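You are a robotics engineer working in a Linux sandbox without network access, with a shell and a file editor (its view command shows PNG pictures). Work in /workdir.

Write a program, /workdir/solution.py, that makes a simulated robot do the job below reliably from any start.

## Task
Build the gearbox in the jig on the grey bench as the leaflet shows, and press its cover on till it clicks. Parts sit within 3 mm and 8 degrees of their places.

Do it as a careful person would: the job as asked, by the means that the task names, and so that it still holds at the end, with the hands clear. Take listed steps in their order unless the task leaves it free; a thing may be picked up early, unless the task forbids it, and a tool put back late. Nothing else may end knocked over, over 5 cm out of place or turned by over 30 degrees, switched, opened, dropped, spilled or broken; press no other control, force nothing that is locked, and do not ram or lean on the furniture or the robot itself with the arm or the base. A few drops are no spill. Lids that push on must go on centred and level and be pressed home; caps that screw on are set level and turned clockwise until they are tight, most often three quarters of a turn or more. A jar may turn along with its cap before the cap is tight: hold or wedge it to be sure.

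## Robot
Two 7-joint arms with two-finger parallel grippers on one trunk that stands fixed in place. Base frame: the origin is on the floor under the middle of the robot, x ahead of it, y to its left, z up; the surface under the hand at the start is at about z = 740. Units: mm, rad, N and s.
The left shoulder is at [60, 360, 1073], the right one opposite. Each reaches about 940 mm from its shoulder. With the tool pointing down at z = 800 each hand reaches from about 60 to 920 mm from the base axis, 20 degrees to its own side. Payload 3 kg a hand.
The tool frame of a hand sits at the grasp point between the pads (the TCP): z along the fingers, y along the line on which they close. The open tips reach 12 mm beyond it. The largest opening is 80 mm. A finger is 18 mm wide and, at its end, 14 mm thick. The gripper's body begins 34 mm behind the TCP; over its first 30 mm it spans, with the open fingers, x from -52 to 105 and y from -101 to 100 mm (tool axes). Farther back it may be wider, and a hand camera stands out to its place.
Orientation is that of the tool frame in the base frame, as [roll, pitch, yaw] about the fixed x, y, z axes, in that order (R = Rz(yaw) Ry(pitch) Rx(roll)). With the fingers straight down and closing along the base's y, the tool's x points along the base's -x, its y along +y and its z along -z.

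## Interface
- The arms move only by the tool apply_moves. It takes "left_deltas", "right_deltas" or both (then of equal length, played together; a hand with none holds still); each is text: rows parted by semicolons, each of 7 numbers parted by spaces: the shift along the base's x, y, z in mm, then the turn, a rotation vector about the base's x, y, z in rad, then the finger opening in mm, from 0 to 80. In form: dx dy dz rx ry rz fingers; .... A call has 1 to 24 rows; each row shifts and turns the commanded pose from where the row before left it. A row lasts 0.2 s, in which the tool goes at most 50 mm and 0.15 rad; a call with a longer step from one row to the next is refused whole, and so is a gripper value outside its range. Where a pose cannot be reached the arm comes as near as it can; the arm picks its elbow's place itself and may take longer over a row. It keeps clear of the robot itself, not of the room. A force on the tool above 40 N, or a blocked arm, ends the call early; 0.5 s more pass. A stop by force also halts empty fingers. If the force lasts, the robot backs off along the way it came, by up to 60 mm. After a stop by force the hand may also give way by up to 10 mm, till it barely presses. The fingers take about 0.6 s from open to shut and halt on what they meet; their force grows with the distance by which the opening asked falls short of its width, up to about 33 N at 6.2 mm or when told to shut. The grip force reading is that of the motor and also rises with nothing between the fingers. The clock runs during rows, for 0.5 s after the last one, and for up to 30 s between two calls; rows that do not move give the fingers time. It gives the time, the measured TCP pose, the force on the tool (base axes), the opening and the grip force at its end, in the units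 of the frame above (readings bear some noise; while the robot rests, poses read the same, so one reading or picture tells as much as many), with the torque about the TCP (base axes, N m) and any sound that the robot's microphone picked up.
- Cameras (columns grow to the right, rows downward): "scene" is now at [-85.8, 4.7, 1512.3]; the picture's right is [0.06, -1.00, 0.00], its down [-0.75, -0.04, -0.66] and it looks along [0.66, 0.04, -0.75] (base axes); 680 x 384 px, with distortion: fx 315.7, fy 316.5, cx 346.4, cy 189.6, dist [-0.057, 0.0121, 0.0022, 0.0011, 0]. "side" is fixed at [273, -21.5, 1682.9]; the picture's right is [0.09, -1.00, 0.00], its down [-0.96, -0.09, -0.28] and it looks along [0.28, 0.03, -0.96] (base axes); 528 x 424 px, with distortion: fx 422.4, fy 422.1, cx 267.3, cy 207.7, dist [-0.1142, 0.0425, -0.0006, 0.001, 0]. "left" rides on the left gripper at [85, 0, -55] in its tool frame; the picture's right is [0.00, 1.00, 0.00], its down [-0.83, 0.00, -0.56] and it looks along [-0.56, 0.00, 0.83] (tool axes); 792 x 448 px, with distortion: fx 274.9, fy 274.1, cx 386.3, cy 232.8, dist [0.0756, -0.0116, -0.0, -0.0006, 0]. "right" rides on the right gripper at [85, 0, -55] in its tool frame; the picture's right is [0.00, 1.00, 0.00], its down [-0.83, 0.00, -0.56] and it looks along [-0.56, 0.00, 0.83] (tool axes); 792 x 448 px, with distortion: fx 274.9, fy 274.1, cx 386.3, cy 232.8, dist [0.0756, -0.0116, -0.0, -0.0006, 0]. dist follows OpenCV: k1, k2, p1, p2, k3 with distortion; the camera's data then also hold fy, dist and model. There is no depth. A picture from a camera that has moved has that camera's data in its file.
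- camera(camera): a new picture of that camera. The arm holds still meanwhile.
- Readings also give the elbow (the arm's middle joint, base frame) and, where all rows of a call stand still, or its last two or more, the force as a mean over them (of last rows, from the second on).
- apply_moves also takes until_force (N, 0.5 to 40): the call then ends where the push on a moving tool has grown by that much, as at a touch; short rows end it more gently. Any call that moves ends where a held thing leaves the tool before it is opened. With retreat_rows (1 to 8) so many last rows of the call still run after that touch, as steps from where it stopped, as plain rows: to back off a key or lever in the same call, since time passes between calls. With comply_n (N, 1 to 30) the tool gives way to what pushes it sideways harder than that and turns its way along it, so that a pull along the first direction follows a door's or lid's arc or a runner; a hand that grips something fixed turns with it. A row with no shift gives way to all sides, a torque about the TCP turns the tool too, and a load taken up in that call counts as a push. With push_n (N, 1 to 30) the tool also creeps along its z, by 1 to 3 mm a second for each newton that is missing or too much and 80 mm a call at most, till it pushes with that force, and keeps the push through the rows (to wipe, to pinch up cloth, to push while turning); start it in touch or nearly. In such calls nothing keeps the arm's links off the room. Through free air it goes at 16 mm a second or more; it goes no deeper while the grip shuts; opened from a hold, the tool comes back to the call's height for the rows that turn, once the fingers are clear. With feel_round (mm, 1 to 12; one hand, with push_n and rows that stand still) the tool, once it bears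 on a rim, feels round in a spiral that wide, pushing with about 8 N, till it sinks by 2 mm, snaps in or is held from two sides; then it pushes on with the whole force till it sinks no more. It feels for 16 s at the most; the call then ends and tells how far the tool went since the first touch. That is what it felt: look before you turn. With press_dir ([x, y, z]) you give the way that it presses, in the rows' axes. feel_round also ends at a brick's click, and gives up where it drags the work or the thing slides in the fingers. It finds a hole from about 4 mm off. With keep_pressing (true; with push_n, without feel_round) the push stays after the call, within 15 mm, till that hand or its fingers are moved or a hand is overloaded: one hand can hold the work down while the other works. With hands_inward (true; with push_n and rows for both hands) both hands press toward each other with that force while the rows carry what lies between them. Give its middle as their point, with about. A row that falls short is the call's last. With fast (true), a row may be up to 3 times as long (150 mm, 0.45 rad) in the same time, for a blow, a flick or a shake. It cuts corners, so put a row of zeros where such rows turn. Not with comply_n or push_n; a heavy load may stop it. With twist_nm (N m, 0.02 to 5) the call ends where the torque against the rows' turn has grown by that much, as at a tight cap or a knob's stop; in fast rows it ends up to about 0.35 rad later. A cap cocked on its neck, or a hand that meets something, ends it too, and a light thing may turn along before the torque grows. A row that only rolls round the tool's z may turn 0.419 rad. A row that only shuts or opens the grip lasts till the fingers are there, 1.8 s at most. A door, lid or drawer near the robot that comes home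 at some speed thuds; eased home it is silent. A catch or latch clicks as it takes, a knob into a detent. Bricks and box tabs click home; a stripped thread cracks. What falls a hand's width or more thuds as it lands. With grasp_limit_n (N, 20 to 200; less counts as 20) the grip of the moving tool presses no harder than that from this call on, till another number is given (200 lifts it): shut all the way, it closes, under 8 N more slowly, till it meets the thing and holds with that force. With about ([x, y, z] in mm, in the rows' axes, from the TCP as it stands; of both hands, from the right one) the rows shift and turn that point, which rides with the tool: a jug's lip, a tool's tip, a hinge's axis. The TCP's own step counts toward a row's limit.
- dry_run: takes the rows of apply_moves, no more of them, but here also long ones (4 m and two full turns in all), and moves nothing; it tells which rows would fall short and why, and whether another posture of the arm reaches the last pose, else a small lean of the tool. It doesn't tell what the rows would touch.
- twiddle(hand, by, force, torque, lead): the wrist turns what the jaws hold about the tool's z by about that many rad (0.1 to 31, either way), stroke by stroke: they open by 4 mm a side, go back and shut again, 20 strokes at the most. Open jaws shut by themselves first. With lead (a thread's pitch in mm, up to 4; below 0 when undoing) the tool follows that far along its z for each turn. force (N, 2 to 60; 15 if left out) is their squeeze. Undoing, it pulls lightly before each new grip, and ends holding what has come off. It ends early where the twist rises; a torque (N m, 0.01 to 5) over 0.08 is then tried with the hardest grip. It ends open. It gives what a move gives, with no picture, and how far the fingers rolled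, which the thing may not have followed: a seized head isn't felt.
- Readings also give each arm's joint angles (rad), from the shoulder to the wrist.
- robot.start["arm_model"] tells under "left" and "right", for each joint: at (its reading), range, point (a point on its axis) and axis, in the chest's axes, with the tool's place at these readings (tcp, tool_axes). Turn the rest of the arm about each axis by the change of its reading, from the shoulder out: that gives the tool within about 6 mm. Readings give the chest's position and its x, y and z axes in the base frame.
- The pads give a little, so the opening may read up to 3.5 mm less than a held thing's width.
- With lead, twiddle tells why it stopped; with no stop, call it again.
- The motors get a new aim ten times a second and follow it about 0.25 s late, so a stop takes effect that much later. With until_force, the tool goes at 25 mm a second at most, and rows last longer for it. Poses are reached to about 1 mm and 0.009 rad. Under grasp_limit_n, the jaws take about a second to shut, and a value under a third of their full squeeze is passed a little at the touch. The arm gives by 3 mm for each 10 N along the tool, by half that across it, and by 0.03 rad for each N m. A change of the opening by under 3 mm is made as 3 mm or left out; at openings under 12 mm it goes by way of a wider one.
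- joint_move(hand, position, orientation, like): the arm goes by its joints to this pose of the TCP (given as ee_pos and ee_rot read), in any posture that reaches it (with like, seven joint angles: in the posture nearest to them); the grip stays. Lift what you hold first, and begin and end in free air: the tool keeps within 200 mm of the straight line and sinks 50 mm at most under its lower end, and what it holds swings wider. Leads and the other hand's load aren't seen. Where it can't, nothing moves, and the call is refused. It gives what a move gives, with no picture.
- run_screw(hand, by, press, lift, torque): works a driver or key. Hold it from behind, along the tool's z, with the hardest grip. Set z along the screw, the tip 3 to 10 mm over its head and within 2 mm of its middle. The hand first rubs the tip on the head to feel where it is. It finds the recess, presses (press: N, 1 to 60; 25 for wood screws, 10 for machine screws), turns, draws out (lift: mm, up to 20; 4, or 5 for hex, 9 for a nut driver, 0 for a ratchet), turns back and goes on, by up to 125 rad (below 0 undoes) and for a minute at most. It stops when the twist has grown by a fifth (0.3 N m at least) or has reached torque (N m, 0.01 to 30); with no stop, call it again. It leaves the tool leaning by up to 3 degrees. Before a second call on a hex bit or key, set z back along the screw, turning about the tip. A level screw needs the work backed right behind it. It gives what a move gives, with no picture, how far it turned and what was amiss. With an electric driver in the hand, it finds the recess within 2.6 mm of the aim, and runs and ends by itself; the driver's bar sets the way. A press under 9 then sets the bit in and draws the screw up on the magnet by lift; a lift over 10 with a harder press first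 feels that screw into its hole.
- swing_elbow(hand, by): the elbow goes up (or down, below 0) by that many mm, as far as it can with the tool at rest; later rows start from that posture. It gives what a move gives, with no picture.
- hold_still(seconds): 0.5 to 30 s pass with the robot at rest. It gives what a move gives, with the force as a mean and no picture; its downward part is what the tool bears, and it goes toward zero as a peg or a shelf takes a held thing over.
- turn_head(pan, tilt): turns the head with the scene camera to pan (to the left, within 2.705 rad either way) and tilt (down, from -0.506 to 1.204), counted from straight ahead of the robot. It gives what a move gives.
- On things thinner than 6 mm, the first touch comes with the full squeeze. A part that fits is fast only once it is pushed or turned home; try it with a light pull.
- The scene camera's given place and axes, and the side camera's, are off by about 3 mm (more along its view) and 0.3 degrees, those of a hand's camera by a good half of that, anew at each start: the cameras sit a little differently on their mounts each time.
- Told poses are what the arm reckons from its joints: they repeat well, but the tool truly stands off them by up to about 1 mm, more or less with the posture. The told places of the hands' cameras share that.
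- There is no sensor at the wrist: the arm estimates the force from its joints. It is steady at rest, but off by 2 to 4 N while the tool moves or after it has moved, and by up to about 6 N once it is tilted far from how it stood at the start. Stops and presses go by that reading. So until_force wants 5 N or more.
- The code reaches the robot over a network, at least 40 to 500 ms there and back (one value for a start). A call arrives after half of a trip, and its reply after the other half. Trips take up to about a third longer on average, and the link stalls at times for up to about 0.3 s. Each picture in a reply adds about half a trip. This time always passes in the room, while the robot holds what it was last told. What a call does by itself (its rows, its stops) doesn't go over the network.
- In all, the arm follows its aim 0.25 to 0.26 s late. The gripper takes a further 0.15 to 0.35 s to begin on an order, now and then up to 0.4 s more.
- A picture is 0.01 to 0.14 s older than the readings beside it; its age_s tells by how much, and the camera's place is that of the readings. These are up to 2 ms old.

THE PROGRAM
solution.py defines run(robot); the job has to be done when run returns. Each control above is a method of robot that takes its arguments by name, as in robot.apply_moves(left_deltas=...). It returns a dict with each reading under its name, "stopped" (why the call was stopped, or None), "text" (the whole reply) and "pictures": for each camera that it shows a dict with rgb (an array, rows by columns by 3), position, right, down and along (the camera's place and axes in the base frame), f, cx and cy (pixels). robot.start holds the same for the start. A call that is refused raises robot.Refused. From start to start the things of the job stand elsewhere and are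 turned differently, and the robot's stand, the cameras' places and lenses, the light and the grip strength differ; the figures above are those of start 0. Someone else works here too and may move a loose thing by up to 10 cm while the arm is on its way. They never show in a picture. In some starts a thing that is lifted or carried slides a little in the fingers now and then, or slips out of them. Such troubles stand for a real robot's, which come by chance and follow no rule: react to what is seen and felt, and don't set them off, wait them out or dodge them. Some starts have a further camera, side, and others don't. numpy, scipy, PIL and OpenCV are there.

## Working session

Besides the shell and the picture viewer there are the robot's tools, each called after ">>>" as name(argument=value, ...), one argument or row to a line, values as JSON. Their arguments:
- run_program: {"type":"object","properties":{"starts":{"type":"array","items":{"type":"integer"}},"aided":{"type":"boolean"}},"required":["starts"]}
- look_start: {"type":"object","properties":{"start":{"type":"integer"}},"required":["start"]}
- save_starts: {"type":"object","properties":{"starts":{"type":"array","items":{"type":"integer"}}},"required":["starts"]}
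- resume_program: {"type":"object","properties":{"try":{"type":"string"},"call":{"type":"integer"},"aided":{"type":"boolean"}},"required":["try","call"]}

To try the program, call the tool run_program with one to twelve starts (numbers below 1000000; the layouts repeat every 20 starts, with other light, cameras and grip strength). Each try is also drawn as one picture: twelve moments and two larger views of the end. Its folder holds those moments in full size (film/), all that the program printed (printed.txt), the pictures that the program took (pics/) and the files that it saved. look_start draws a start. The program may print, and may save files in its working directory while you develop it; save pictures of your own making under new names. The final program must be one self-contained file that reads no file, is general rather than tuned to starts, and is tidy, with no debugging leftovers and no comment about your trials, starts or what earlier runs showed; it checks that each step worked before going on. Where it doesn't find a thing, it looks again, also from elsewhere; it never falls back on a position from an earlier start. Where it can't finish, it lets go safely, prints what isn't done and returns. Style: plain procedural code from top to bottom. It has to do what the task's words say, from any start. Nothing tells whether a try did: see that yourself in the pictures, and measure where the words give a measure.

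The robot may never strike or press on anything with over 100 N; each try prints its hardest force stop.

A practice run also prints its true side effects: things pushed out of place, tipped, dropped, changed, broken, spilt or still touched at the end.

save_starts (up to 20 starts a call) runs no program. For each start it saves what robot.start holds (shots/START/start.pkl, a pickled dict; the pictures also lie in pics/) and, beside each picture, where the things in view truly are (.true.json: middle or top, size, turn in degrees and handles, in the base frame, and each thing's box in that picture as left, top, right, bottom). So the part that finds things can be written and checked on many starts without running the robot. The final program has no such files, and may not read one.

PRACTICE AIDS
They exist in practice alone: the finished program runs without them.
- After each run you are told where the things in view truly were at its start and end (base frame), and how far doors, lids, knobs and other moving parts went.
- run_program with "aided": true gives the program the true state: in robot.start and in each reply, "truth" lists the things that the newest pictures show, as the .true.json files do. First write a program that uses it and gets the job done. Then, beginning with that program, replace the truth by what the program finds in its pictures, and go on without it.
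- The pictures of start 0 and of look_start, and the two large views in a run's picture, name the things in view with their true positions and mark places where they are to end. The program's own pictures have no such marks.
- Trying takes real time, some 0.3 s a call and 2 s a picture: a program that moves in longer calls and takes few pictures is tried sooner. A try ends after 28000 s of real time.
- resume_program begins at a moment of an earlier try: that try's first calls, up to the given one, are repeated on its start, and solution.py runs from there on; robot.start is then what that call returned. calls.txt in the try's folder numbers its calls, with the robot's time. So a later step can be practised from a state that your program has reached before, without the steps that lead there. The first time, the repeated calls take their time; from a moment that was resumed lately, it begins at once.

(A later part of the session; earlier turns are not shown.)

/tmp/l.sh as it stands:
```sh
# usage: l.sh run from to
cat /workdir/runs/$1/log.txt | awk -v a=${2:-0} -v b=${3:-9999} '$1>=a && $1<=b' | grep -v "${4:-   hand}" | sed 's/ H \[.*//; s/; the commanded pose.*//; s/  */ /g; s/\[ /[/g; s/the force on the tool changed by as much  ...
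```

>>> run_program(
  starts=[144,145,146,147,148,149,150,151,153,155,158,175],
  aided=true,
)

```text
start 144: the program ran to its end; ended at 714 s after 540 calls; force stops 0; side effects: none; picture: runs/089_start144/film.png
truly, at the start (base frame, mm): pinion motor middle [583.0, 64.0, 748.0], turned 60.0 degrees; yellow crown gear middle [549.0, -114.0, 745.0], turned 71.0 degrees; blue spur gear middle [625.0, 247.0, 760.0], turned -90.0 degrees; green cam gear middle [625.0, 163.0, 760.0], turned -90.0 degrees; white plunger middle [625.0, -110.0, 757.0], turned 90.0 degrees; black lever middle [684.0, -160.0, 747.0], turned 144.0 degrees; labelled cover middle [745.0, -130.0, 750.0], turned -91.0 degrees; open housing middle [665.0, 30.0, 754.0], turned -90.0 degrees; pond disc middle [650.0, -355.0, 754.0], turned -90.0 degrees; orange fish middle [780.0, -310.0, 759.0], turned -140.0 degrees; orange fish middle [780.0, -354.0, 759.0], turned -90.0 degrees; orange fish middle [780.0, -398.0, 759.0], turned -40.0 degrees
truly, at the end (base frame, mm): pinion motor middle [665.0, 68.0, 757.0], turned -89.0 degrees; yellow crown gear middle [665.0, 49.0, 758.0], turned -90.0 degrees; blue spur gear middle [665.0, 39.0, 758.0], turned -91.0 degrees; green cam gear middle [665.0, 31.0, 758.0], turned -90.0 degrees; white plunger middle [665.0, -6.0, 754.0], turned 91.0 degrees; black lever middle [670.0, 13.0, 757.0], turned -90.0 degrees; labelled cover middle [665.0, 31.0, 764.0], turned -90.0 degrees; game motor middle [616.0, -731.0, 748.0], turned -4.0 degrees; game tub middle [665.0, -569.0, 755.0], turned -90.0 degrees
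The gearbox is built and its cover has clicked.

start 145: the program ran to its end; ended at 462 s after 306 calls; force stops 0; side effects: gb cam is still touched; picture: runs/089_start145/film.png
truly, at the start (base frame, mm): pinion motor middle [494.0, 156.0, 748.0], turned 74.0 degrees; yellow crown gear middle [521.0, -63.0, 745.0], turned -56.0 degrees; blue spur gear middle [575.0, 197.0, 760.0], turned -90.0 degrees; green cam gear middle [575.0, 113.0, 760.0], turned -90.0 degrees; white plunger middle [575.0, -160.0, 757.0], turned 90.0 degrees; black lever middle [575.0, 44.0, 746.0], turned -133.0 degrees; labelled cover middle [631.0, -186.0, 744.0], turned -94.0 degrees; pond disc middle [600.0, -405.0, 754.0], turned -90.0 degrees; orange fish middle [730.0, -360.0, 759.0], turned -140.0 degrees; orange fish middle [730.0, -404.0, 759.0], turned -90.0 degrees; orange fish middle [730.0, -448.0, 759.0], turned -40.0 degrees; purple fish middle [730.0, -492.0, 759.0], turned -115.0 degrees; gearbox leaflet middle [839.0, -17.0, 873.0], turned -94.0 degrees; open housing middle [615.0, -20.0, 754.0], turned -90.0 degrees; purple fish middle [730.0, -536.0, 759.0], turned -65.0 degrees; purple fish middle [730.0, -580.0, 759.0], turned -15.0 degrees
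truly, at the end (base frame, mm): pinion motor middle [615.0, 17.0, 757.0], turned -91.0 degrees; yellow crown gear middle [615.0, -2.0, 758.0], turned -91.0 degrees; blue spur gear middle [616.0, -10.0, 758.0], turned -91.0 degrees; green cam gear middle [367.0, 371.0, 1000.0], turned -45.0 degrees; white plunger middle [575.0, -160.0, 757.0], turned 90.0 degrees; black lever middle [575.0, 44.0, 746.0], turned -133.0 degrees; labelled cover middle [631.0, -186.0, 744.0], turned -94.0 degrees; game tub middle [615.0, -620.0, 755.0], turned -90.0 degrees; game motor middle [566.0, -781.0, 748.0], turned -4.0 degrees; pond disc middle [600.0, -405.0, 754.0], turned -90.0 degrees; purple fish middle [730.0, -580.0, 759.0], turned -15.0 degrees; purple fish middle [730.0, -536.0, 759.0], turned -65.0 degrees
Not finished: the cam gear is not in its place.

start 146: the program ran to its end; ended at 1429 s after 822 calls; force stops 0; side effects: none; picture: runs/089_start146/film.png
truly, at the start (base frame, mm): pinion motor middle [504.0, 156.0, 748.0], turned 102.0 degrees; yellow crown gear middle [735.0, 118.0, 745.0], turned 48.0 degrees; blue spur gear middle [575.0, 197.0, 760.0], turned -90.0 degrees; green cam gear middle [575.0, 113.0, 760.0], turned -90.0 degrees; white plunger middle [575.0, -160.0, 757.0], turned 90.0 degrees; black lever middle [664.0, -25.0, 743.0], turned -146.0 degrees; labelled cover middle [739.0, -158.0, 744.0], turned -88.0 degrees; open housing middle [615.0, -20.0, 754.0], turned -90.0 degrees; pond disc middle [600.0, -405.0, 754.0], turned -90.0 degrees; orange fish middle [730.0, -360.0, 759.0], turned -140.0 degrees; orange fish middle [730.0, -404.0, 759.0], turned -90.0 degrees; orange fish middle [730.0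, -448.0, 759.0], turned -40.0 degrees; gearbox leaflet middle [892.0, -61.0, 873.0], turned -88.0 degrees
truly, at the end (base frame, mm): pinion motor middle [615.0, 18.0, 757.0], turned -89.0 degrees; yellow crown gear middle [615.0, -2.0, 758.0], turned -90.0 degrees; green cam gear middle [615.0, -18.0, 758.0], turned -90.0 degrees; white plunger middle [615.0, -55.0, 754.0], turned 90.0 degrees; black lever middle [621.0, -37.0, 757.0], turned -90.0 degrees; labelled cover middle [615.0, -19.0, 764.0], turned -90.0 degrees; game tub middle [615.0, -619.0, 755.0], turned -90.0 degrees; game motor middle [566.0, -781.0, 748.0], turned -4.0 degrees; pond disc middle [600.0, -405.0, 754.0], turned -90.0 degrees; purple fish middle [730.0, -580.0, 759.0], turned -15.0 degrees; purple fish middle [730.0, -536.0, 759.0], turned -65.0 degrees
The gearbox is built and its cover has clicked.

start 147: the program ran to its end; ended at 628 s after 497 calls; force stops 0; side effects: none; picture: runs/089_start147/film.png
truly, at the start (base frame, mm): pinion motor middle [540.0, 194.0, 748.0], turned 160.0 degrees; yellow crown gear middle [727.0, 16.0, 745.0], turned 161.0 degrees; blue spur gear middle [575.0, 97.0, 760.0], turned -90.0 degrees; green cam gear middle [575.0, 13.0, 760.0], turned -90.0 degrees; white plunger middle [575.0, -260.0, 757.0], turned 90.0 degrees; black lever middle [682.0, -77.0, 747.0], turned -20.0 degrees; labelled cover middle [628.0, -328.0, 744.0], turned -96.0 degrees; pond disc middle [600.0, -505.0, 754.0], turned -90.0 degrees; open housing middle [615.0, -120.0, 754.0], turned -90.0 degrees; orange fish middle [730.0, -460.0, 759.0], turned -140.0 degrees; orange fish middle [730.0, -504.0, 759.0], turned -90.0 degrees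; orange fish middle [730.0, -548.0, 759.0], turned -40.0 degrees; purple fish middle [730.0, -592.0, 759.0], turned -115.0 degrees; purple fish middle [730.0, -636.0, 759.0], turned -65.0 degrees
truly, at the end (base frame, mm): pinion motor middle [615.0, -82.0, 757.0], turned -90.0 degrees; yellow crown gear middle [615.0, -101.0, 758.0], turned -90.0 degrees; blue spur gear middle [616.0, -111.0, 758.0], turned -89.0 degrees; green cam gear middle [615.0, -119.0, 758.0], turned -90.0 degrees; white plunger middle [615.0, -155.0, 754.0], turned 92.0 degrees; black lever middle [621.0, -137.0, 757.0], turned -92.0 degrees; labelled cover middle [615.0, -119.0, 764.0], turned -90.0 degrees; pond disc middle [600.0, -505.0, 754.0], turned -90.0 degrees; game tub middle [615.0, -719.0, 755.0], turned -90.0 degrees; game motor middle [566.0, -881.0, 748.0], turned -4.0 degrees; purple fish middle [730.0, -592.0, 759.0], turned -115.0 degrees; purple fish middle [730.0, -636.0, 759.0], turned -65.0 degrees; orange fish middle [730.0, -548.0, 759.0], turned -40.0 degrees
The gearbox is built and its cover has clicked.

start 148: the program ran to its end; ended at 771 s after 577 calls; force stops 0; side effects: none; picture: runs/089_start148/film.png
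truly, at the start (base frame, mm): pinion motor middle [679.0, -17.0, 748.0], turned -135.0 degrees; yellow crown gear middle [714.0, 106.0, 745.0], turned 157.0 degrees; blue spur gear middle [575.0, 197.0, 760.0], turned -90.0 degrees; green cam gear middle [575.0, 113.0, 760.0], turned -90.0 degrees; white plunger middle [575.0, -160.0, 757.0], turned 90.0 degrees; black lever middle [625.0, -214.0, 747.0], turned -122.0 degrees; labelled cover middle [736.0, -196.0, 744.0], turned -90.0 degrees; pond disc middle [600.0, -405.0, 754.0], turned -90.0 degrees; orange fish middle [730.0, -360.0, 759.0], turned -140.0 degrees; open housing middle [615.0, -20.0, 754.0], turned -90.0 degrees; orange fish middle [730.0, -404.0, 759.0], turned -90.0 degrees; orange fish middle [730.0, -448.0, 759.0], turned -40.0 degrees; purple fish middle [730.0, -492.0, 759.0], turned -115.0 degrees; purple fish middle [730.0, -536.0, 759.0], turned -65.0 degrees; gearbox leaflet middle [890.0, -53.0, 873.0], turned -89.0 degrees
truly, at the end (base frame, mm): pinion motor middle [615.0, 18.0, 757.0], turned -90.0 degrees; yellow crown gear middle [616.0, -2.0, 758.0], turned -91.0 degrees; blue spur gear middle [615.0, -11.0, 758.0], turned -91.0 degrees; green cam gear middle [615.0, -19.0, 758.0], turned -92.0 degrees; white plunger middle [615.0, -56.0, 754.0], turned 90.0 degrees; black lever middle [621.0, -37.0, 757.0], turned -90.0 degrees; labelled cover middle [615.0, -19.0, 764.0], turned -90.0 degrees; game tub middle [615.0, -619.0, 755.0], turned -90.0 degrees; game motor middle [566.0, -781.0, 748.0], turned -4.0 degrees; pond disc middle [600.0, -405.0, 754.0], turned -90.0 degrees; purple fish middle [730.0, -580.0, 759.0], turned -15.0 degrees; purple fish middle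 [730.0, -536.0, 759.0], turned -65.0 degrees
The gearbox is built and its cover has clicked.

start 149: the program ran to its end; ended at 702 s after 509 calls; force stops 0; side effects: none; picture: runs/089_start149/film.png
truly, at the start (base frame, mm): pinion motor middle [442.0, 298.0, 748.0], turned -120.0 degrees; yellow crown gear middle [737.0, 90.0, 745.0], turned 13.0 degrees; blue spur gear middle [575.0, 247.0, 760.0], turned -90.0 degrees; green cam gear middle [575.0, 163.0, 760.0], turned -90.0 degrees; white plunger middle [575.0, -110.0, 757.0], turned 90.0 degrees; black lever middle [498.0, 99.0, 747.0], turned -109.0 degrees; labelled cover middle [720.0, -37.0, 744.0], turned -95.0 degrees; open housing middle [615.0, 30.0, 754.0], turned -90.0 degrees; pond disc middle [600.0, -355.0, 754.0], turned -90.0 degrees; orange fish middle [730.0, -310.0, 759.0], turned -140.0 degrees; orange fish middle [730.0, -354.0, 759.0], turned -90.0 degrees; gearbox leaflet middle [883.0, 18.0, 873.0], turned -97.0 degrees
truly, at the end (base frame, mm): pinion motor middle [615.0, 67.0, 757.0], turned -89.0 degrees; yellow crown gear middle [615.0, 48.0, 758.0], turned -90.0 degrees; green cam gear middle [615.0, 30.0, 758.0], turned -89.0 degrees; white plunger middle [615.0, -6.0, 754.0], turned 90.0 degrees; black lever middle [621.0, 12.0, 757.0], turned -89.0 degrees; labelled cover middle [615.0, 30.0, 764.0], turned -90.0 degrees; game motor middle [566.0, -731.0, 748.0], turned -4.0 degrees; game tub middle [615.0, -569.0, 755.0], turned -90.0 degrees; pond disc middle [600.0, -355.0, 754.0], turned -90.0 degrees; purple fish middle [730.0, -530.0, 759.0], turned -15.0 degrees
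The gearbox is built and its cover has clicked.

start 150: the program ran to its end; ended at 868 s after 522 calls; force stops 0; side effects: none; picture: runs/089_start150/film.png
truly, at the start (base frame, mm): pinion motor middle [597.0, 108.0, 748.0], turned -96.0 degrees; yellow crown gear middle [783.0, 163.0, 745.0], turned 127.0 degrees; blue spur gear middle [675.0, 297.0, 760.0], turned -90.0 degrees; green cam gear middle [675.0, 213.0, 760.0], turned -90.0 degrees; white plunger middle [675.0, -60.0, 757.0], turned 90.0 degrees; black lever middle [699.0, -123.0, 747.0], turned 87.0 degrees; labelled cover middle [737.0, -106.0, 744.0], turned -83.0 degrees; open housing middle [715.0, 80.0, 754.0], turned -90.0 degrees; pond disc middle [700.0, -305.0, 754.0], turned -90.0 degrees; orange fish middle [830.0, -260.0, 759.0], turned -140.0 degrees; orange fish middle [830.0, -304.0, 759.0], turned -90.0 degrees
truly, at the end (base frame, mm): pinion motor middle [714.0, 117.0, 757.0], turned -90.0 degrees; yellow crown gear middle [714.0, 98.0, 758.0], turned -90.0 degrees; blue spur gear middle [715.0, 89.0, 758.0], turned -90.0 degrees; green cam gear middle [715.0, 81.0, 758.0], turned -90.0 degrees; white plunger middle [714.0, 45.0, 754.0], turned 93.0 degrees; black lever middle [720.0, 63.0, 757.0], turned -90.0 degrees; labelled cover middle [715.0, 80.0, 764.0], turned -90.0 degrees; game motor middle [666.0, -681.0, 748.0], turned -4.0 degrees; game tub middle [715.0, -520.0, 755.0], turned -90.0 degrees
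The gearbox is built and its cover has clicked.

start 151: the program ran to its end; ended at 903 s after 626 calls; force stops 0; side effects: none; picture: runs/089_start151/film.png
truly, at the start (base frame, mm): pinion motor middle [700.0, 175.0, 748.0], turned -172.0 degrees; yellow crown gear middle [600.0, 126.0, 745.0], turned 139.0 degrees; blue spur gear middle [625.0, 247.0, 760.0], turned -90.0 degrees; green cam gear middle [625.0, 163.0, 760.0], turned -90.0 degrees; white plunger middle [625.0, -110.0, 757.0], turned 90.0 degrees; black lever middle [715.0, 5.0, 747.0], turned 1.0 degrees; labelled cover middle [674.0, -184.0, 744.0], turned -96.0 degrees; pond disc middle [650.0, -355.0, 754.0], turned -90.0 degrees; orange fish middle [780.0, -310.0, 759.0], turned -140.0 degrees; orange fish middle [780.0, -354.0, 759.0], turned -90.0 degrees; open housing middle [665.0, 30.0, 754.0], turned -90.0 degrees; orange fish middle [780.0, -398.0, 759.0], turned -40.0 degrees; purple fish middle [780.0, -442.0, 759.0], turned -115.0 degrees; gearbox leaflet middle [896.0, 80.0, 873.0], turned -96.0 degrees; purple fish middle [780.0, -486.0, 759.0], turned -65.0 degrees
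truly, at the end (base frame, mm): pinion motor middle [665.0, 68.0, 757.0], turned -89.0 degrees; yellow crown gear middle [665.0, 48.0, 758.0], turned -91.0 degrees; blue spur gear middle [666.0, 40.0, 758.0], turned -89.0 degrees; green cam gear middle [665.0, 32.0, 758.0], turned 90.0 degrees; white plunger middle [665.0, -6.0, 754.0], turned 90.0 degrees; black lever middle [671.0, 13.0, 757.0], turned -90.0 degrees; labelled cover middle [665.0, 31.0, 764.0], turned -90.0 degrees; game motor middle [616.0, -731.0, 748.0], turned -4.0 degrees; game tub middle [665.0, -569.0, 755.0], turned -90.0 degrees
The gearbox is built and its cover has clicked.

start 153: the program ran to its end; ended at 775 s after 552 calls; force stops 0; side effects: none; picture: runs/089_start153/film.png
truly, at the start (base frame, mm): pinion motor middle [678.0, 113.0, 748.0], turned 133.0 degrees; yellow crown gear middle [719.0, -94.0, 745.0], turned 68.0 degrees; blue spur gear middle [575.0, 197.0, 760.0], turned -90.0 degrees; green cam gear middle [575.0, 113.0, 760.0], turned -90.0 degrees; white plunger middle [575.0, -160.0, 757.0], turned 90.0 degrees; black lever middle [634.0, -180.0, 747.0], turned 36.0 degrees; labelled cover middle [675.0, -185.0, 754.0], turned -90.0 degrees; orange fish middle [730.0, -360.0, 759.0], turned -140.0 degrees; pond disc middle [600.0, -405.0, 754.0], turned -90.0 degrees; orange fish middle [730.0, -404.0, 759.0], turned -90.0 degrees; open housing middle [615.0, -20.0, 754.0], turned -90.0 degrees; orange fish middle [730.0, -448.0, 759.0], turned -40.0 degrees; purple fish middle [730.0, -492.0, 759.0], turned -115.0 degrees; gearbox leaflet middle [877.0, -17.0, 873.0], turned -98.0 degrees; purple fish middle [730.0, -536.0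, 759.0], turned -65.0 degrees; purple fish middle [730.0, -580.0, 759.0], turned -15.0 degrees
truly, at the end (base frame, mm): pinion motor middle [615.0, 19.0, 757.0], turned -90.0 degrees; yellow crown gear middle [615.0, -2.0, 758.0], turned -90.0 degrees; blue spur gear middle [616.0, -11.0, 758.0], turned -91.0 degrees; green cam gear middle [616.0, -19.0, 758.0], turned -89.0 degrees; white plunger middle [616.0, -55.0, 754.0], turned 90.0 degrees; black lever middle [621.0, -37.0, 757.0], turned -90.0 degrees; labelled cover middle [616.0, -19.0, 764.0], turned -91.0 degrees; game tub middle [615.0, -619.0, 755.0], turned -90.0 degrees; game motor middle [566.0, -781.0, 748.0], turned -4.0 degrees; pond disc middle [600.0, -405.0, 754.0], turned -90.0 degrees; purple fish middle [730.0, -580.0, 759.0], turned -15.0 degrees; purple fish middle [730.0, -536.0, 759.0], turned -65.0 degrees
The gearbox is built and its cover has clicked.

start 155: the program ran to its end; ended at 633 s after 484 calls; force stops 0; side effects: none; picture: runs/089_start155/film.png
truly, at the start (base frame, mm): pinion motor middle [518.0, -28.0, 748.0], turned 33.0 degrees; yellow crown gear middle [649.0, 150.0, 745.0], turned 37.0 degrees; blue spur gear middle [575.0, 197.0, 760.0], turned -90.0 degrees; green cam gear middle [575.0, 113.0, 760.0], turned -90.0 degrees; white plunger middle [575.0, -160.0, 757.0], turned 90.0 degrees; black lever middle [543.0, -69.0, 747.0], turned -176.0 degrees; labelled cover middle [676.0, -181.0, 754.0], turned -93.0 degrees; open housing middle [615.0, -20.0, 754.0], turned -90.0 degrees; orange fish middle [730.0, -360.0, 759.0], turned -140.0 degrees; pond disc middle [600.0, -405.0, 754.0], turned -90.0 degrees;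 gearbox leaflet middle [850.0, -94.0, 873.0], turned -87.0 degrees; orange fish middle [730.0, -404.0, 759.0], turned -90.0 degrees; orange fish middle [730.0, -448.0, 759.0], turned -40.0 degrees; purple fish middle [730.0, -492.0, 759.0], turned -115.0 degrees
truly, at the end (base frame, mm): pinion motor middle [615.0, 18.0, 757.0], turned -90.0 degrees; yellow crown gear middle [615.0, -2.0, 758.0], turned -90.0 degrees; blue spur gear middle [615.0, -10.0, 758.0], turned -90.0 degrees; green cam gear middle [615.0, -19.0, 758.0], turned -90.0 degrees; white plunger middle [615.0, -56.0, 754.0], turned 90.0 degrees; black lever middle [621.0, -37.0, 757.0], turned -91.0 degrees; labelled cover middle [615.0, -19.0, 764.0], turned -90.0 degrees; game tub middle [615.0, -619.0, 755.0], turned -90.0 degrees; game motor middle [566.0, -781.0, 748.0], turned -4.0 degrees; pond disc middle [600.0, -405.0, 754.0], turned -90.0 degrees; purple fish middle [730.0, -580.0, 759.0], turned -15.0 degrees; purple fish middle [730.0, -536.0, 759.0], turned -65.0 degrees
The gearbox is built and its cover has clicked.

start 158: the program ran to its end; ended at 760 s after 501 calls; force stops 0; side effects: none; picture: runs/089_start158/film.png
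truly, at the start (base frame, mm): pinion motor middle [737.0, 244.0, 748.0], turned -75.0 degrees; yellow crown gear middle [780.0, 38.0, 745.0], turned -33.0 degrees; blue spur gear middle [625.0, 197.0, 760.0], turned -90.0 degrees; green cam gear middle [625.0, 113.0, 760.0], turned -90.0 degrees; white plunger middle [625.0, -160.0, 757.0], turned 90.0 degrees; black lever middle [605.0, -54.0, 747.0], turned 104.0 degrees; labelled cover middle [792.0, -155.0, 744.0], turned -95.0 degrees; open housing middle [665.0, -20.0, 754.0], turned -90.0 degrees; pond disc middle [650.0, -405.0, 754.0], turned -90.0 degrees; orange fish middle [780.0, -360.0, 759.0], turned -140.0 degrees; orange fish middle [780.0, -404.0, 759.0], turned -90.0 degrees; orange fish middle [780.0, -448.0, 759.0], turned -40.0 degrees; purple fish middle [780.0, -492.0, 759.0], turned -115.0 degrees
truly, at the end (base frame, mm): pinion motor middle [665.0, 18.0, 757.0], turned -90.0 degrees; yellow crown gear middle [666.0, -1.0, 758.0], turned -90.0 degrees; blue spur gear middle [666.0, -10.0, 758.0], turned -91.0 degrees; green cam gear middle [665.0, -19.0, 758.0], turned -90.0 degrees; white plunger middle [665.0, -55.0, 754.0], turned 90.0 degrees; black lever middle [671.0, -37.0, 757.0], turned -90.0 degrees; labelled cover middle [665.0, -19.0, 764.0], turned -90.0 degrees; game motor middle [616.0, -781.0, 748.0], turned -4.0 degrees; game tub middle [665.0, -619.0, 755.0], turned -90.0 degrees; pond disc middle [650.0, -405.0, 754.0], turned -90.0 degrees
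The gearbox is built and its cover has clicked.

start 175: the program ran to its end; ended at 975 s after 605 calls; force stops 0; side effects: none; picture: runs/089_start175/film.png
truly, at the start (base frame, mm): pinion motor middle [518.0, -28.0, 748.0], turned 33.0 degrees; yellow crown gear middle [649.0, 150.0, 745.0], turned 37.0 degrees; blue spur gear middle [575.0, 197.0, 760.0], turned -90.0 degrees; green cam gear middle [575.0, 113.0, 760.0], turned -90.0 degrees; white plunger middle [575.0, -160.0, 757.0], turned 90.0 degrees; black lever middle [543.0, -69.0, 747.0], turned -176.0 degrees; labelled cover middle [676.0, -181.0, 754.0], turned -93.0 degrees; pond disc middle [600.0, -405.0, 754.0], turned -90.0 degrees; orange fish middle [730.0, -360.0, 759.0], turned -140.0 degrees; orange fish middle [730.0, -404.0, 759.0], turned -90.0 degrees; orange fish middle [730.0, -448.0, 759.0], turned -40.0 degrees; open housing middle [615.0, -20.0, 754.0], turned -90.0 degrees; purple fish middle [730.0, -492.0, 759.0], turned -115.0 degrees; purple fish middle [730.0, -536.0, 759.0], turned -65.0 degrees; gearbox leaflet middle [850.0, -94.0, 873.0], turned -87.0 degrees; purple fish middle [730.0, -580.0, 759.0], turned -15.0 degrees
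truly, at the end (base frame, mm): pinion motor middle [615.0, 18.0, 757.0], turned -90.0 degrees; yellow crown gear middle [615.0, -2.0, 758.0], turned -90.0 degrees; blue spur gear middle [616.0, -11.0, 758.0], turned -90.0 degrees; green cam gear middle [616.0, -19.0, 758.0], turned -90.0 degrees; white plunger middle [616.0, -56.0, 754.0], turned 90.0 degrees; black lever middle [621.0, -37.0, 757.0], turned -89.0 degrees; labelled cover middle [615.0, -19.0, 764.0], turned -90.0 degrees; game tub middle [615.0, -619.0, 755.0], turned -90.0 degrees; game motor middle [566.0, -781.0, 748.0], turned -4.0 degrees; pond disc middle [600.0, -405.0, 754.0], turned -90.0 degrees; purple fish middle [730.0, -580.0, 759.0], turned -15.0 degrees; purple fish middle [730.0, -536.0, 759.0], turned -65.0 degrees
The gearbox is built and its cover has clicked.
```

```bash
cd /workdir; ls runs | tail -15; sh /tmp/l.sh 089_start145 150 310 xxx | cut -c1-220 | head -150
```

```text
088_start141
088_start142
088_start143
089_start144
089_start145
089_start146
089_start147
089_start148
089_start149
089_start150
089_start151
089_start153
089_start155
089_start158
089_start175
 152 240 hand [0.1 -0.3 0.4] [-0.1 -0. 0.1] 0.94 gap 7.5 T[0.4 0.9 -0.7] y-90 t0 
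 156 245 hand [-0. -0.3 0.2] [0. 0. -0.] 0.87 gap 0.9 T[0.2 0.8 -0.7] y-91 t0 
 159 250 hand [0.1 -0.5 1.2] [-0. 0. 0.1] 0.97 gap 0.9 T[0.6 1. -0.2] y-91 t1 Hagain [-1.6 0. 0. ] 0.84
 176 272 look spur gear left ['0.84', '0.82'] SEAT [-0.3 0.3 0.7 -1.2 0.3 -1.6] T[1.3 1.1 -1. ] y-91 t22
 184 286 look cam gear left ['0.84', '0.79'] at [574.7 112.2 760.2]  T[0.3 0.8 -0.2] y-90 t0
 186 286 plan cam gear left RELAY c17.3 (11.7, 17.7) take [568.2 112.2 770.2] y0 p0 r0 put [497.7 -30. 756.3] y0 p0 r0 drop -12.0
 189 296 hand [0.3 -0. -0. ] [0. -0. -0.] 0.56 gap 18.4 T[0.3 0.8 -0.2] y-90 t0 
 193 301 hand [-0.1 -0.2 0.2] [0. -0. 0.] 0.06 gap 10.4 T[0.4 0.7 -0.2] y-89 t1 
 214 332 look cam gear left ['0.74', '0.69'] at [504. -29.5 744.5]  T[1. 0.5 0.5] y-89 t17
 216 332 plan cam gear left seat c1.5 (12.2, 24.5) take [505. -31.5 758. ] y-91 p0 r-10 put [613. -21.8 775.7] y-89 p0 r0 drop 4.0
 219 342 hand [0.1 0.2 0.1] [-0.1 0. 0. ] 0.57 gap 24.5 T[1. 0.5 0.5] y-89 t17 
 227 354 .. take ['cam gear'] None
 237 365 look cam gear left ['0.05'] at [504. -29.5 744.5]  T[-52. -49.5 41.5] y-135 t17
 237 365 .. look_at ['cam gear', 'left'] False
 304 456 .. search ['cam gear'] False
 306 462 final mot[0 0 0 -1 0] cro[0 0 0 -1 0] spu[-1 1 0 -1 0] cam[-391 -248 242 45 0] plu[104 -40 3 0 0] lev[-82 -45 -10 -43 53] cov[166 16 -21 -4 0]
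 306 462 end 1153
```

```bash
cd /workdir; wc -l dev/*.py; cat dev/task.py
```

```text
    40 dev/bundle.py
    61 dev/bundle2.py
   369 dev/core.py
    34 dev/data.py
    53 dev/dbg.py
    39 dev/e1.py
    18 dev/e2.py
    17 dev/e3.py
    31 dev/e4.py
    18 dev/e5.py
    29 dev/e6.py
    20 dev/e7.py
   212 dev/find.py
    13 dev/fix.py
    30 dev/geo.py
    59 dev/lib0.py
    80 dev/log.py
    18 dev/mont.py
   223 dev/motion.py
   353 dev/plan.py
    92 dev/shape.py
    12 dev/show.py
   427 dev/task.py
    25 dev/tune.py
    33 dev/viz.py
     8 dev/x.py
    24 dev/x0.py
  2338 total


# ---------------------------------------------------------------- knowing where things are

SURVEYS = ((560, 0), (630, 45), (440, -30))


def middle_of(name, frame):
    corners = corners_of(MODELS[name])
    return carry(frame, (corners.min(axis=0) + corners.max(axis=0)) / 2)


def yaw_of(frame):
    """The turn of a tool pose about the upright, as upright() counts it."""
    return heading(frame[:3, 1]) - 90


def housing_yaw(hand):
    """The turn at which the hand works along the housing."""
    along = heading(state["housing"][:3, 0])
    return min(along, along + 180, key=lambda yaw: abs(wrist_angle(hand, upright(*state["housing"][:3, 3], yaw))))


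def candidates(name, views):
    """The poses at which a survey may show the part, best first, leaving out what is known to be something else."""
    others = [piece for piece in known_things(name) if piece["colour"] not in ("tan", "black")]
    others += placed(state["leaflets"], shift(-3))
    others += [block("", *np.add.outer(place, (-15, 15))) for place in state["mistaken"]]
    found = find_part(name, views, WORK_MIDDLE, WORK_REACH, known_things(name))
    return [frame for frame, share in found
            if share > 0.3 and distances(middle_of(name, frame), others) > 2 and frame[0, 3] > state["edge"]]


def get_ready():
    """Calibrates the hands' cameras and finds the leaflets, the jig and the parts."""
    for hand, side in (("left", 1), ("right", -1)):
        go(hand, upright(400, side * 420, 1000))
    for hand, side in (("left", 1), ("right", -1)):
        for y in (420, 340, 260):
            if go(hand, upright(400, side * y, 850)) and calibrate(hand) > 0.4:
                break
        park(hand)
    head_view = look_from_head(-0.15, 0.8)
    state["edge"] = find_bench_edge(head_view)
    for x, offset in SURVEYS:
        views = survey(x, offset)
        state["leaflets"] = [piece for frame in find_leaflets(head_view, views)
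                             for piece in placed(LEAFLET, frame @ shift(-3))]
        housing, share = find_kit(views)
        if share > 0.2:
            break
    else:
        return False
    state.update(jig=housing, housing=housing)
    for name in reversed(MODELS):
        for frame in candidates(name, views)[:1]:
            state["parts"][name] = frame
    state["clutter"] = find_clutter(views, obstacles())
    return True


def in_housing(name):
    return name in state["parts"] and distances(
        middle_of(name, state["parts"][name]), placed(HOUSING, state["housing"])) < 12


def fit_housing(hand, views):
    """Notes where this hand sees the open housing. The parts in it keep their places in it."""
    before = state["housing"]
    around = placed(JIG, before)
    for name, frame in state["parts"].items():
        around += placed(MODELS[name], frame)
    frame, share = fit(HOUSING, before, views, (3, 3, 3, 0.05, 0.05, 1), around=around, spacing=1)
    if share < 0.4 or np.any(np.abs(difference(state["jig"], frame)[:3]) > (6, 6, 3)):
        return False
    for name in list(filter(in_housing, MODELS)):
        state["parts"][name] = frame @ inverse(before) @ state["parts"][name]
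    state.update(housing=frame, measured_by=hand)
    return True


def measure_housing(name, hand):
    """Measures the housing, which has some play in the jig, with the hand that is to put the part into it."""
    if state["measured_by"] != hand:
        views = look_round(hand, (state["housing"] @ SEATS[name])[:3, 3], housing_yaw(hand))
        if len(views) > 1:
            fit_housing(hand, views)


def look_at(name, hand, yaw):
    """Looks closely where the part is thought to be. Notes its pose, or forgets it if the part isn't there."""
    model = MODELS[name]
    for _ in range(3):
        views = look_round(hand, middle_of(name, state["parts"][name]), yaw)
        if len(views) < 2:
            yaw = 0 if yaw else 45
            continue
        if in_housing(name) and not in_housing("cover"):
            fit_housing(hand, views)
        guess, known = state["parts"][name], known_things(name)
        spot = middle_of(name, guess)
        tilt = 0.3 if lies_flat(name, spot, known) else 4
        frame = fit(model, guess, views, (3, 3, 3, 2 * tilt, 2 * tilt, 8), (6, 4, 2.5), known)[0]
        frame, share = fit(model, frame, views, (2, 2, 2, tilt, tilt, 4), (3, 2, 2), known, 0.4)
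        frame, share = completed(name, frame, share, views, known)
        found = [(frame, share + 0.05)]
        if share < 0.8:
            reach = np.ptp(corners_of(model), axis=0).max() / 2 + 40
            found += find_part(name, views, spot[:2], (reach, reach), known)
        frame, share = max(found, key=lambda seen: seen[1] - np.linalg.norm(middle_of(name, seen[0]) - spot) / 400)
        note(name, hand, views, found, guess)
        if share < (0.42 if name == "motor" else 0.52):
            break
        state["parts"][name] = frame
        state["clutter"] = [piece for piece in state["clutter"] if distances(middle_of(name, frame), [piece]) > 0]
        if np.linalg.norm(middle_of(name, frame) - spot) < 15:
            return True
    del state["parts"][name]
    return False


def nearer_hand(frame):
    return "left" if frame[1, 3] > 0 else "right"


def search(name):
    """Looks for the part all over the bench."""
    for x, offset in SURVEYS:
        for frame in candidates(name, survey(x, offset))[:3]:
            state["parts"][name] = frame
            if look_at(name, nearer_hand(frame), 0):
                return True
    return False


def seated(name, leniency=1.0):
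    """Whether the part was last seen, or put, well within the tolerance of its seat."""
    error = difference(state["housing"] @ SEATS[name], state["parts"][name]) / leniency
    turned = np.degrees(np.linalg.norm(error[3:]))
    return np.linalg.norm(error[:3]) < 2 and turned < (8 if name == "lever" else 5.5)


def cover_lies_square():
    """Whether both ends of the cover were last seen where it rests on the housing before it is pressed."""
    ends = np.array([(-55, 0, 0), (55, 0, 0)])
    seen = carry(inverse(state["housing"]) @ state["parts"]["cover"], ends)
    return np.all(np.abs(seen - ends - (0, 0, 1.2)) < (2, 2.2, 1.6))


# ---------------------------------------------------------------- handling the parts

def reachable_plan(name, preferred):
    for _ in range(8):
        plan = choose(name, preferred, in_housing(name))
        if plan is None:
            break
        use(plan["hand"])
        short = [plan[key] for key in ("take", "put") if not in_reach(plan["hand"], plan[key])]
        if not short:
            return plan
        state["doubts"] += [(plan["hand"], frame, np.inf) for frame in short]
    return None


def in_hand(name, hand, held):
    """How far the part is seen from where it should be before the hand (mm), and how well it is seen."""
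    frame = tool(hand) @ held
    view, known = look(hand), known_things(name)
    seen, share = fit(MODELS[name], frame, [view], (1.5, 0.3, 1.5, 0.3, 0.3, 0.3), around=known, spacing=0.4)
    note_hand(name, hand, view, frame, seen, share)
    if len(outline(MODELS[name], frame, view, known, 1)[0]) < TELLING_OUTLINE:
        return 0.0, 1.0
    sight = unit(middle_of(name, frame) - view["camera"][:3, 3])
    return np.linalg.norm(np.cross(middle_of(name, seen) - middle_of(name, frame), sight)), share


def sits_true(name, plan, held):
    """Whether the part sits in the fingers well enough for where it is to go."""
    return in_hand(name, plan["hand"], held)[0] < plan["slack"] or not plan["seats"]


def take(name, plan):
    """Grips and lifts the part. Returns its frame in the tool's axes, or None if the hand is empty."""
    hand, (width, wide) = plan["hand"], plan["gaps"]
    beside = plan["take"] @ shift(plan["aside"])
    hover = beside @ shift(z=-16)
    grip(hand, wide)
    if not travel(hand, hover):
        return None
    off, share = in_hand(name, hand, inverse(tool(hand)) @ state["parts"][name])
    if share < 0.2 or off > 2:
        return None
    within = np.array([0.45, 0.25, 0.3]) + plan["sink"] / 2
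    if not (go(hand, beside, until_force=10) and settle(hand, shift(z=-plan["sink"]), plan["take"], within)):
        go(hand, hover, pace=8)
        return None
    grip(hand, max(0.0, width - (4 if name in ("motor", "cover") else 3)))
    miss = difference(plan["take"], tool(hand))
    held = shift(-miss[0], 0, -miss[2]) @ inverse(plan["held"])
    if holding(hand, width) and sits_true(name, plan, held):
        go(hand, shift(z=18) @ tool(hand), pace=6)
        if holding(hand, width):
            return held
    let_go(hand, wide)
    return None


def let_go(hand, gap):
    grip(hand, min(80.0, max(gap, opening(hand) + 4)))
    go(hand, shift(z=18) @ tool(hand), pace=8)


def feel_for_bay(hand, held):
    """Feels the motor into its bay, which is barely longer. The end wall stops it higher up than the cradle does."""
    seat, along = state["housing"] @ SEATS["motor"], -0.1
    for _ in range(8):
        if not settle(hand, held, seat @ shift(along, 0, 11.5), (0.2, 0.4, 0.5)):
            break
        go(hand, shift(z=-7) @ state["aim"][hand], until_force=5, pace=1.5)
        height = difference(seat, tool(hand) @ held)[2]
        if height < 6.2:
            return True
        along += 0.4 if height > 8.6 else -0.4
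        go(hand, shift(z=11.5 - height) @ tool(hand), pace=4)
    return False


def lower_to_seat(name, hand, held, goal):
    """Brings the part to where it is to be let go. Returns whether it got there unhindered."""
    if name == "motor":
        return feel_for_bay(hand, held)
    if name == "cover":
        leeway = 2, 0.3, 2, 5, 1, 0.3
        seen, share = fit(MODELS[name], tool(hand) @ held, [look(hand)], leeway, around=known_things(name))
        held = inverse(tool(hand)) @ seen if share > 0.7 else held
    within = np.array((0.7, 0.5, 0.6) if name == "plunger" else (0.4, 0.2, 0.5))
    for _ in range(3):
        if (settle(hand, held, shift(z=5) @ goal, 2 * within)
                and go(hand, shift(z=-5) @ state["aim"][hand], until_force=8) and settle(hand, held, goal, within)):
            return True
        go(hand, shift(z=12) @ goal @ inverse(held), pace=6)
    return False


def put(name, plan, held):
    """Carries the part to its place, lowers it and lets go.

    A part that has slid in the fingers or won't go in is laid aside. Where the way is barred, it is put back.
    """
    hand, (width, wide) = plan["hand"], plan["gaps"]
    goal = plan["put"] @ inverse(plan["held"])
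    if travel(hand, shift(z=12) @ goal @ inverse(held), name):
        if not plan["seats"]:
            go(hand, goal @ inverse(held), until_force=8)
        elif not (sits_true(name, plan, held) and lower_to_seat(name, hand, held, goal)):
            state["measured_by"] = None
            aside = way_to_lay(name, hand, plan, free_spots(name), np.inf)[1]
            return put(name, dict(plan, put=plan["take"] if aside is None else aside, seats=False), held)
    elif holding(hand, width) and travel(hand, shift(z=12) @ plan["take"], name):
        go(hand, plan["take"], until_force=5)
    frame = tool(hand) @ held
    if plan["seats"] and np.linalg.norm(frame[:3, 3] - goal[:3, 3]) < 8:
        frame = state["housing"] @ SEATS[name]
    state["parts"][name] = shift(z=min(0.0, RIM - frame[2, 3])) @ frame
    let_go(hand, wide)


def nudge(name):
    """Moves a part that can't be gripped toward the open. Returns whether there was a way to try."""
    stroke = choose_nudge(name)
    if stroke is None:
        return False
    hand, start, end = stroke
    state["doubts"].append((hand, start, 5))
    use(hand)
    grip(hand, 0)
    if travel(hand, shift(z=15) @ start) and go(hand, start, until_force=10, pace=3):
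        go(hand, end, until_force=8, pace=3)
        state["parts"][name] = shift(*(tool(hand) - start)[:3, 3] / 2) @ state["parts"][name]
    go(hand, shift(z=20) @ tool(hand), pace=8)
    return True


def drag_plunger():
    """Drags the plunger in the housing, where it lies too deep to be gripped. Returns whether there was a way to."""
    stroke = choose_drag()
    if stroke is None:
        return False
    hand, start, end = stroke
    use(hand)
    grip(hand, DRAG_GAP)
    if travel(hand, shift(z=10) @ start) and settle(hand, np.eye(4), shift(z=3) @ start, (0.3, 0.6, 0.3)):
        pressed = shift(z=-4.3) @ state["aim"][hand]
        go(hand, pressed, shift(*(end - start)[:3, 3]) @ pressed, until_force=14, pace=1.5)
    go(hand, shift(z=15) @ tool(hand), pace=4)
    return True


def bring(name, done):
    """Moves the part toward its seat, by way of a free spot where need be, till a close look finds that done."""
    hand, misses = state["hand"], 0
    for attempt in range(24):
        if name not in state["parts"] and not search(name):
            return False

        # Look closely, with the hand and from the side that will take the part.
        plan = None if done(name) else reachable_plan(name, hand)
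        if plan:
            hand = plan["hand"]
            if plan["seats"] and not in_housing(name):
                measure_housing(name, hand)
        elif not in_housing(name):
            hand = nearer_hand(state["parts"][name])
        if not look_at(name, hand, yaw_of(plan["take"]) if plan else housing_yaw(hand)):
            continue
        if done(name):
            state["measured_by"] = None
            return True

        # A part that offers no grip, or is missed again and again, is pushed to a better place.
        plan = reachable_plan(name, hand)
        note_plan(name, plan)
        if plan is None and name == "plunger" and in_housing(name) and attempt < 12 and drag_plunger():
            continue
        if plan is None and done is seated and seated(name, 1.45):
            return True
        if (plan is None or misses * (plan["cost"] + 26) > (300 if in_housing(name) else 75)) and nudge(name):
            misses = 0
            continue

        # Only the hand that has seen the part, and the housing if it goes there, may take it.
        if plan is None:
            if in_housing(name):
                return False
            state["mistaken"].append(middle_of(name, state["parts"].pop(name)))
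        elif plan["hand"] == hand and (state["measured_by"] == hand or not plan["seats"]):
            state["doubts"].append((hand, plan["take"], 1.5))
            plan["slack"] = (0.9 if "gear" in name else 1.2) + attempt / 8
            held = take(name, plan)
            misses = misses + 1 if held is None else 0
            if held is not None:
                put(name, plan, held)
        else:
            hand = plan["hand"]
    return False


def clicked():
    return "snap" in state["sounds"] or "click" in state["sounds"]


def press_cover():
    """Presses the middle of the cover with the shut fingers. Returns whether it was heard to snap home."""
    hand = state["hand"]
    above = upright(*carry(state["parts"]["cover"], (-3, 0, TIP + 16)), housing_yaw(hand))
    grip(hand, 0)
    if not travel(hand, above):
        return False
    state["sounds"] = ""
    go(hand, shift(z=-12) @ above, until_force=5)
    note_press(hand, 5)
    for force in (15, 25, 30):
        if not clicked():
            play(hand, [[0] * 7] * 6, push_n=force)
            note_press(hand, force)
    go(hand, shift(z=20) @ above)
    return clicked()


def build():
    """Does the job. Returns what is left undone, if anything.

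    All the inner parts are checked once more before the cover goes on, and again whenever it has had to come off.
    """
    if not get_ready():
        return "the jig was not found"
    inner = [name for name in MODELS if name != "cover"]
    for names in [inner + inner] + [inner] * 4:
        for name in names:
            if not bring(name, seated):
                return "the %s is not in its place" % name
        if not bring("cover", in_housing):
            return "the cover is not on the housing"
        if cover_lies_square() and press_cover():
            return None
        if not bring("cover", lambda name: not in_housing(name)):
            break
    return "the cover has not clicked"


def begin(robot):
    state.clear()
    state.update(
        robot=robot,
        readings=robot.start,                 # the robot's last reply
        gap={"left": 80.0, "right": 80.0},    # the opening last asked of each hand
        hand="left",                          # the hand that has the work area
        mount={},                             # each camera's frame on its hand
        edge=100,                             # the x of the bench's front edge
        leaflets=[],                          # pieces to keep clear of
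        clutter=[],
        parts={},                             # each part's frame, as last seen or put
        measured_by=None,                     # the hand that has measured the housing since it may have moved
        mistaken=[],                          # places where something else was taken for a part
        doubts=[],                            # poses that were tried or are out of reach: hand, frame and extra cost
        sounds="",
        random=np.random.default_rng(0))
    state["aim"] = {hand: tool(hand) for hand in SHOULDERS}


def clear_hands():
    """Sets down whatever is still held, and takes both hands aside."""
    for hand in SHOULDERS:
        if state["readings"][hand + "_finger_force"] > 5 and opening(hand) > 0.5:
            go(hand, shift(z=BENCH - tool(hand)[2, 3]) @ tool(hand), until_force=5)
            let_go(hand, opening(hand) + 8)
        park(hand)


def run(robot):
    begin(robot)
    try:
        undone = build()
    except Exception as trouble:
        undone = "the work was broken off (%r)" % trouble
    clear_hands()
    print("Not finished: %s." % undone if undone else "The gearbox is built and its cover has clicked.")
```

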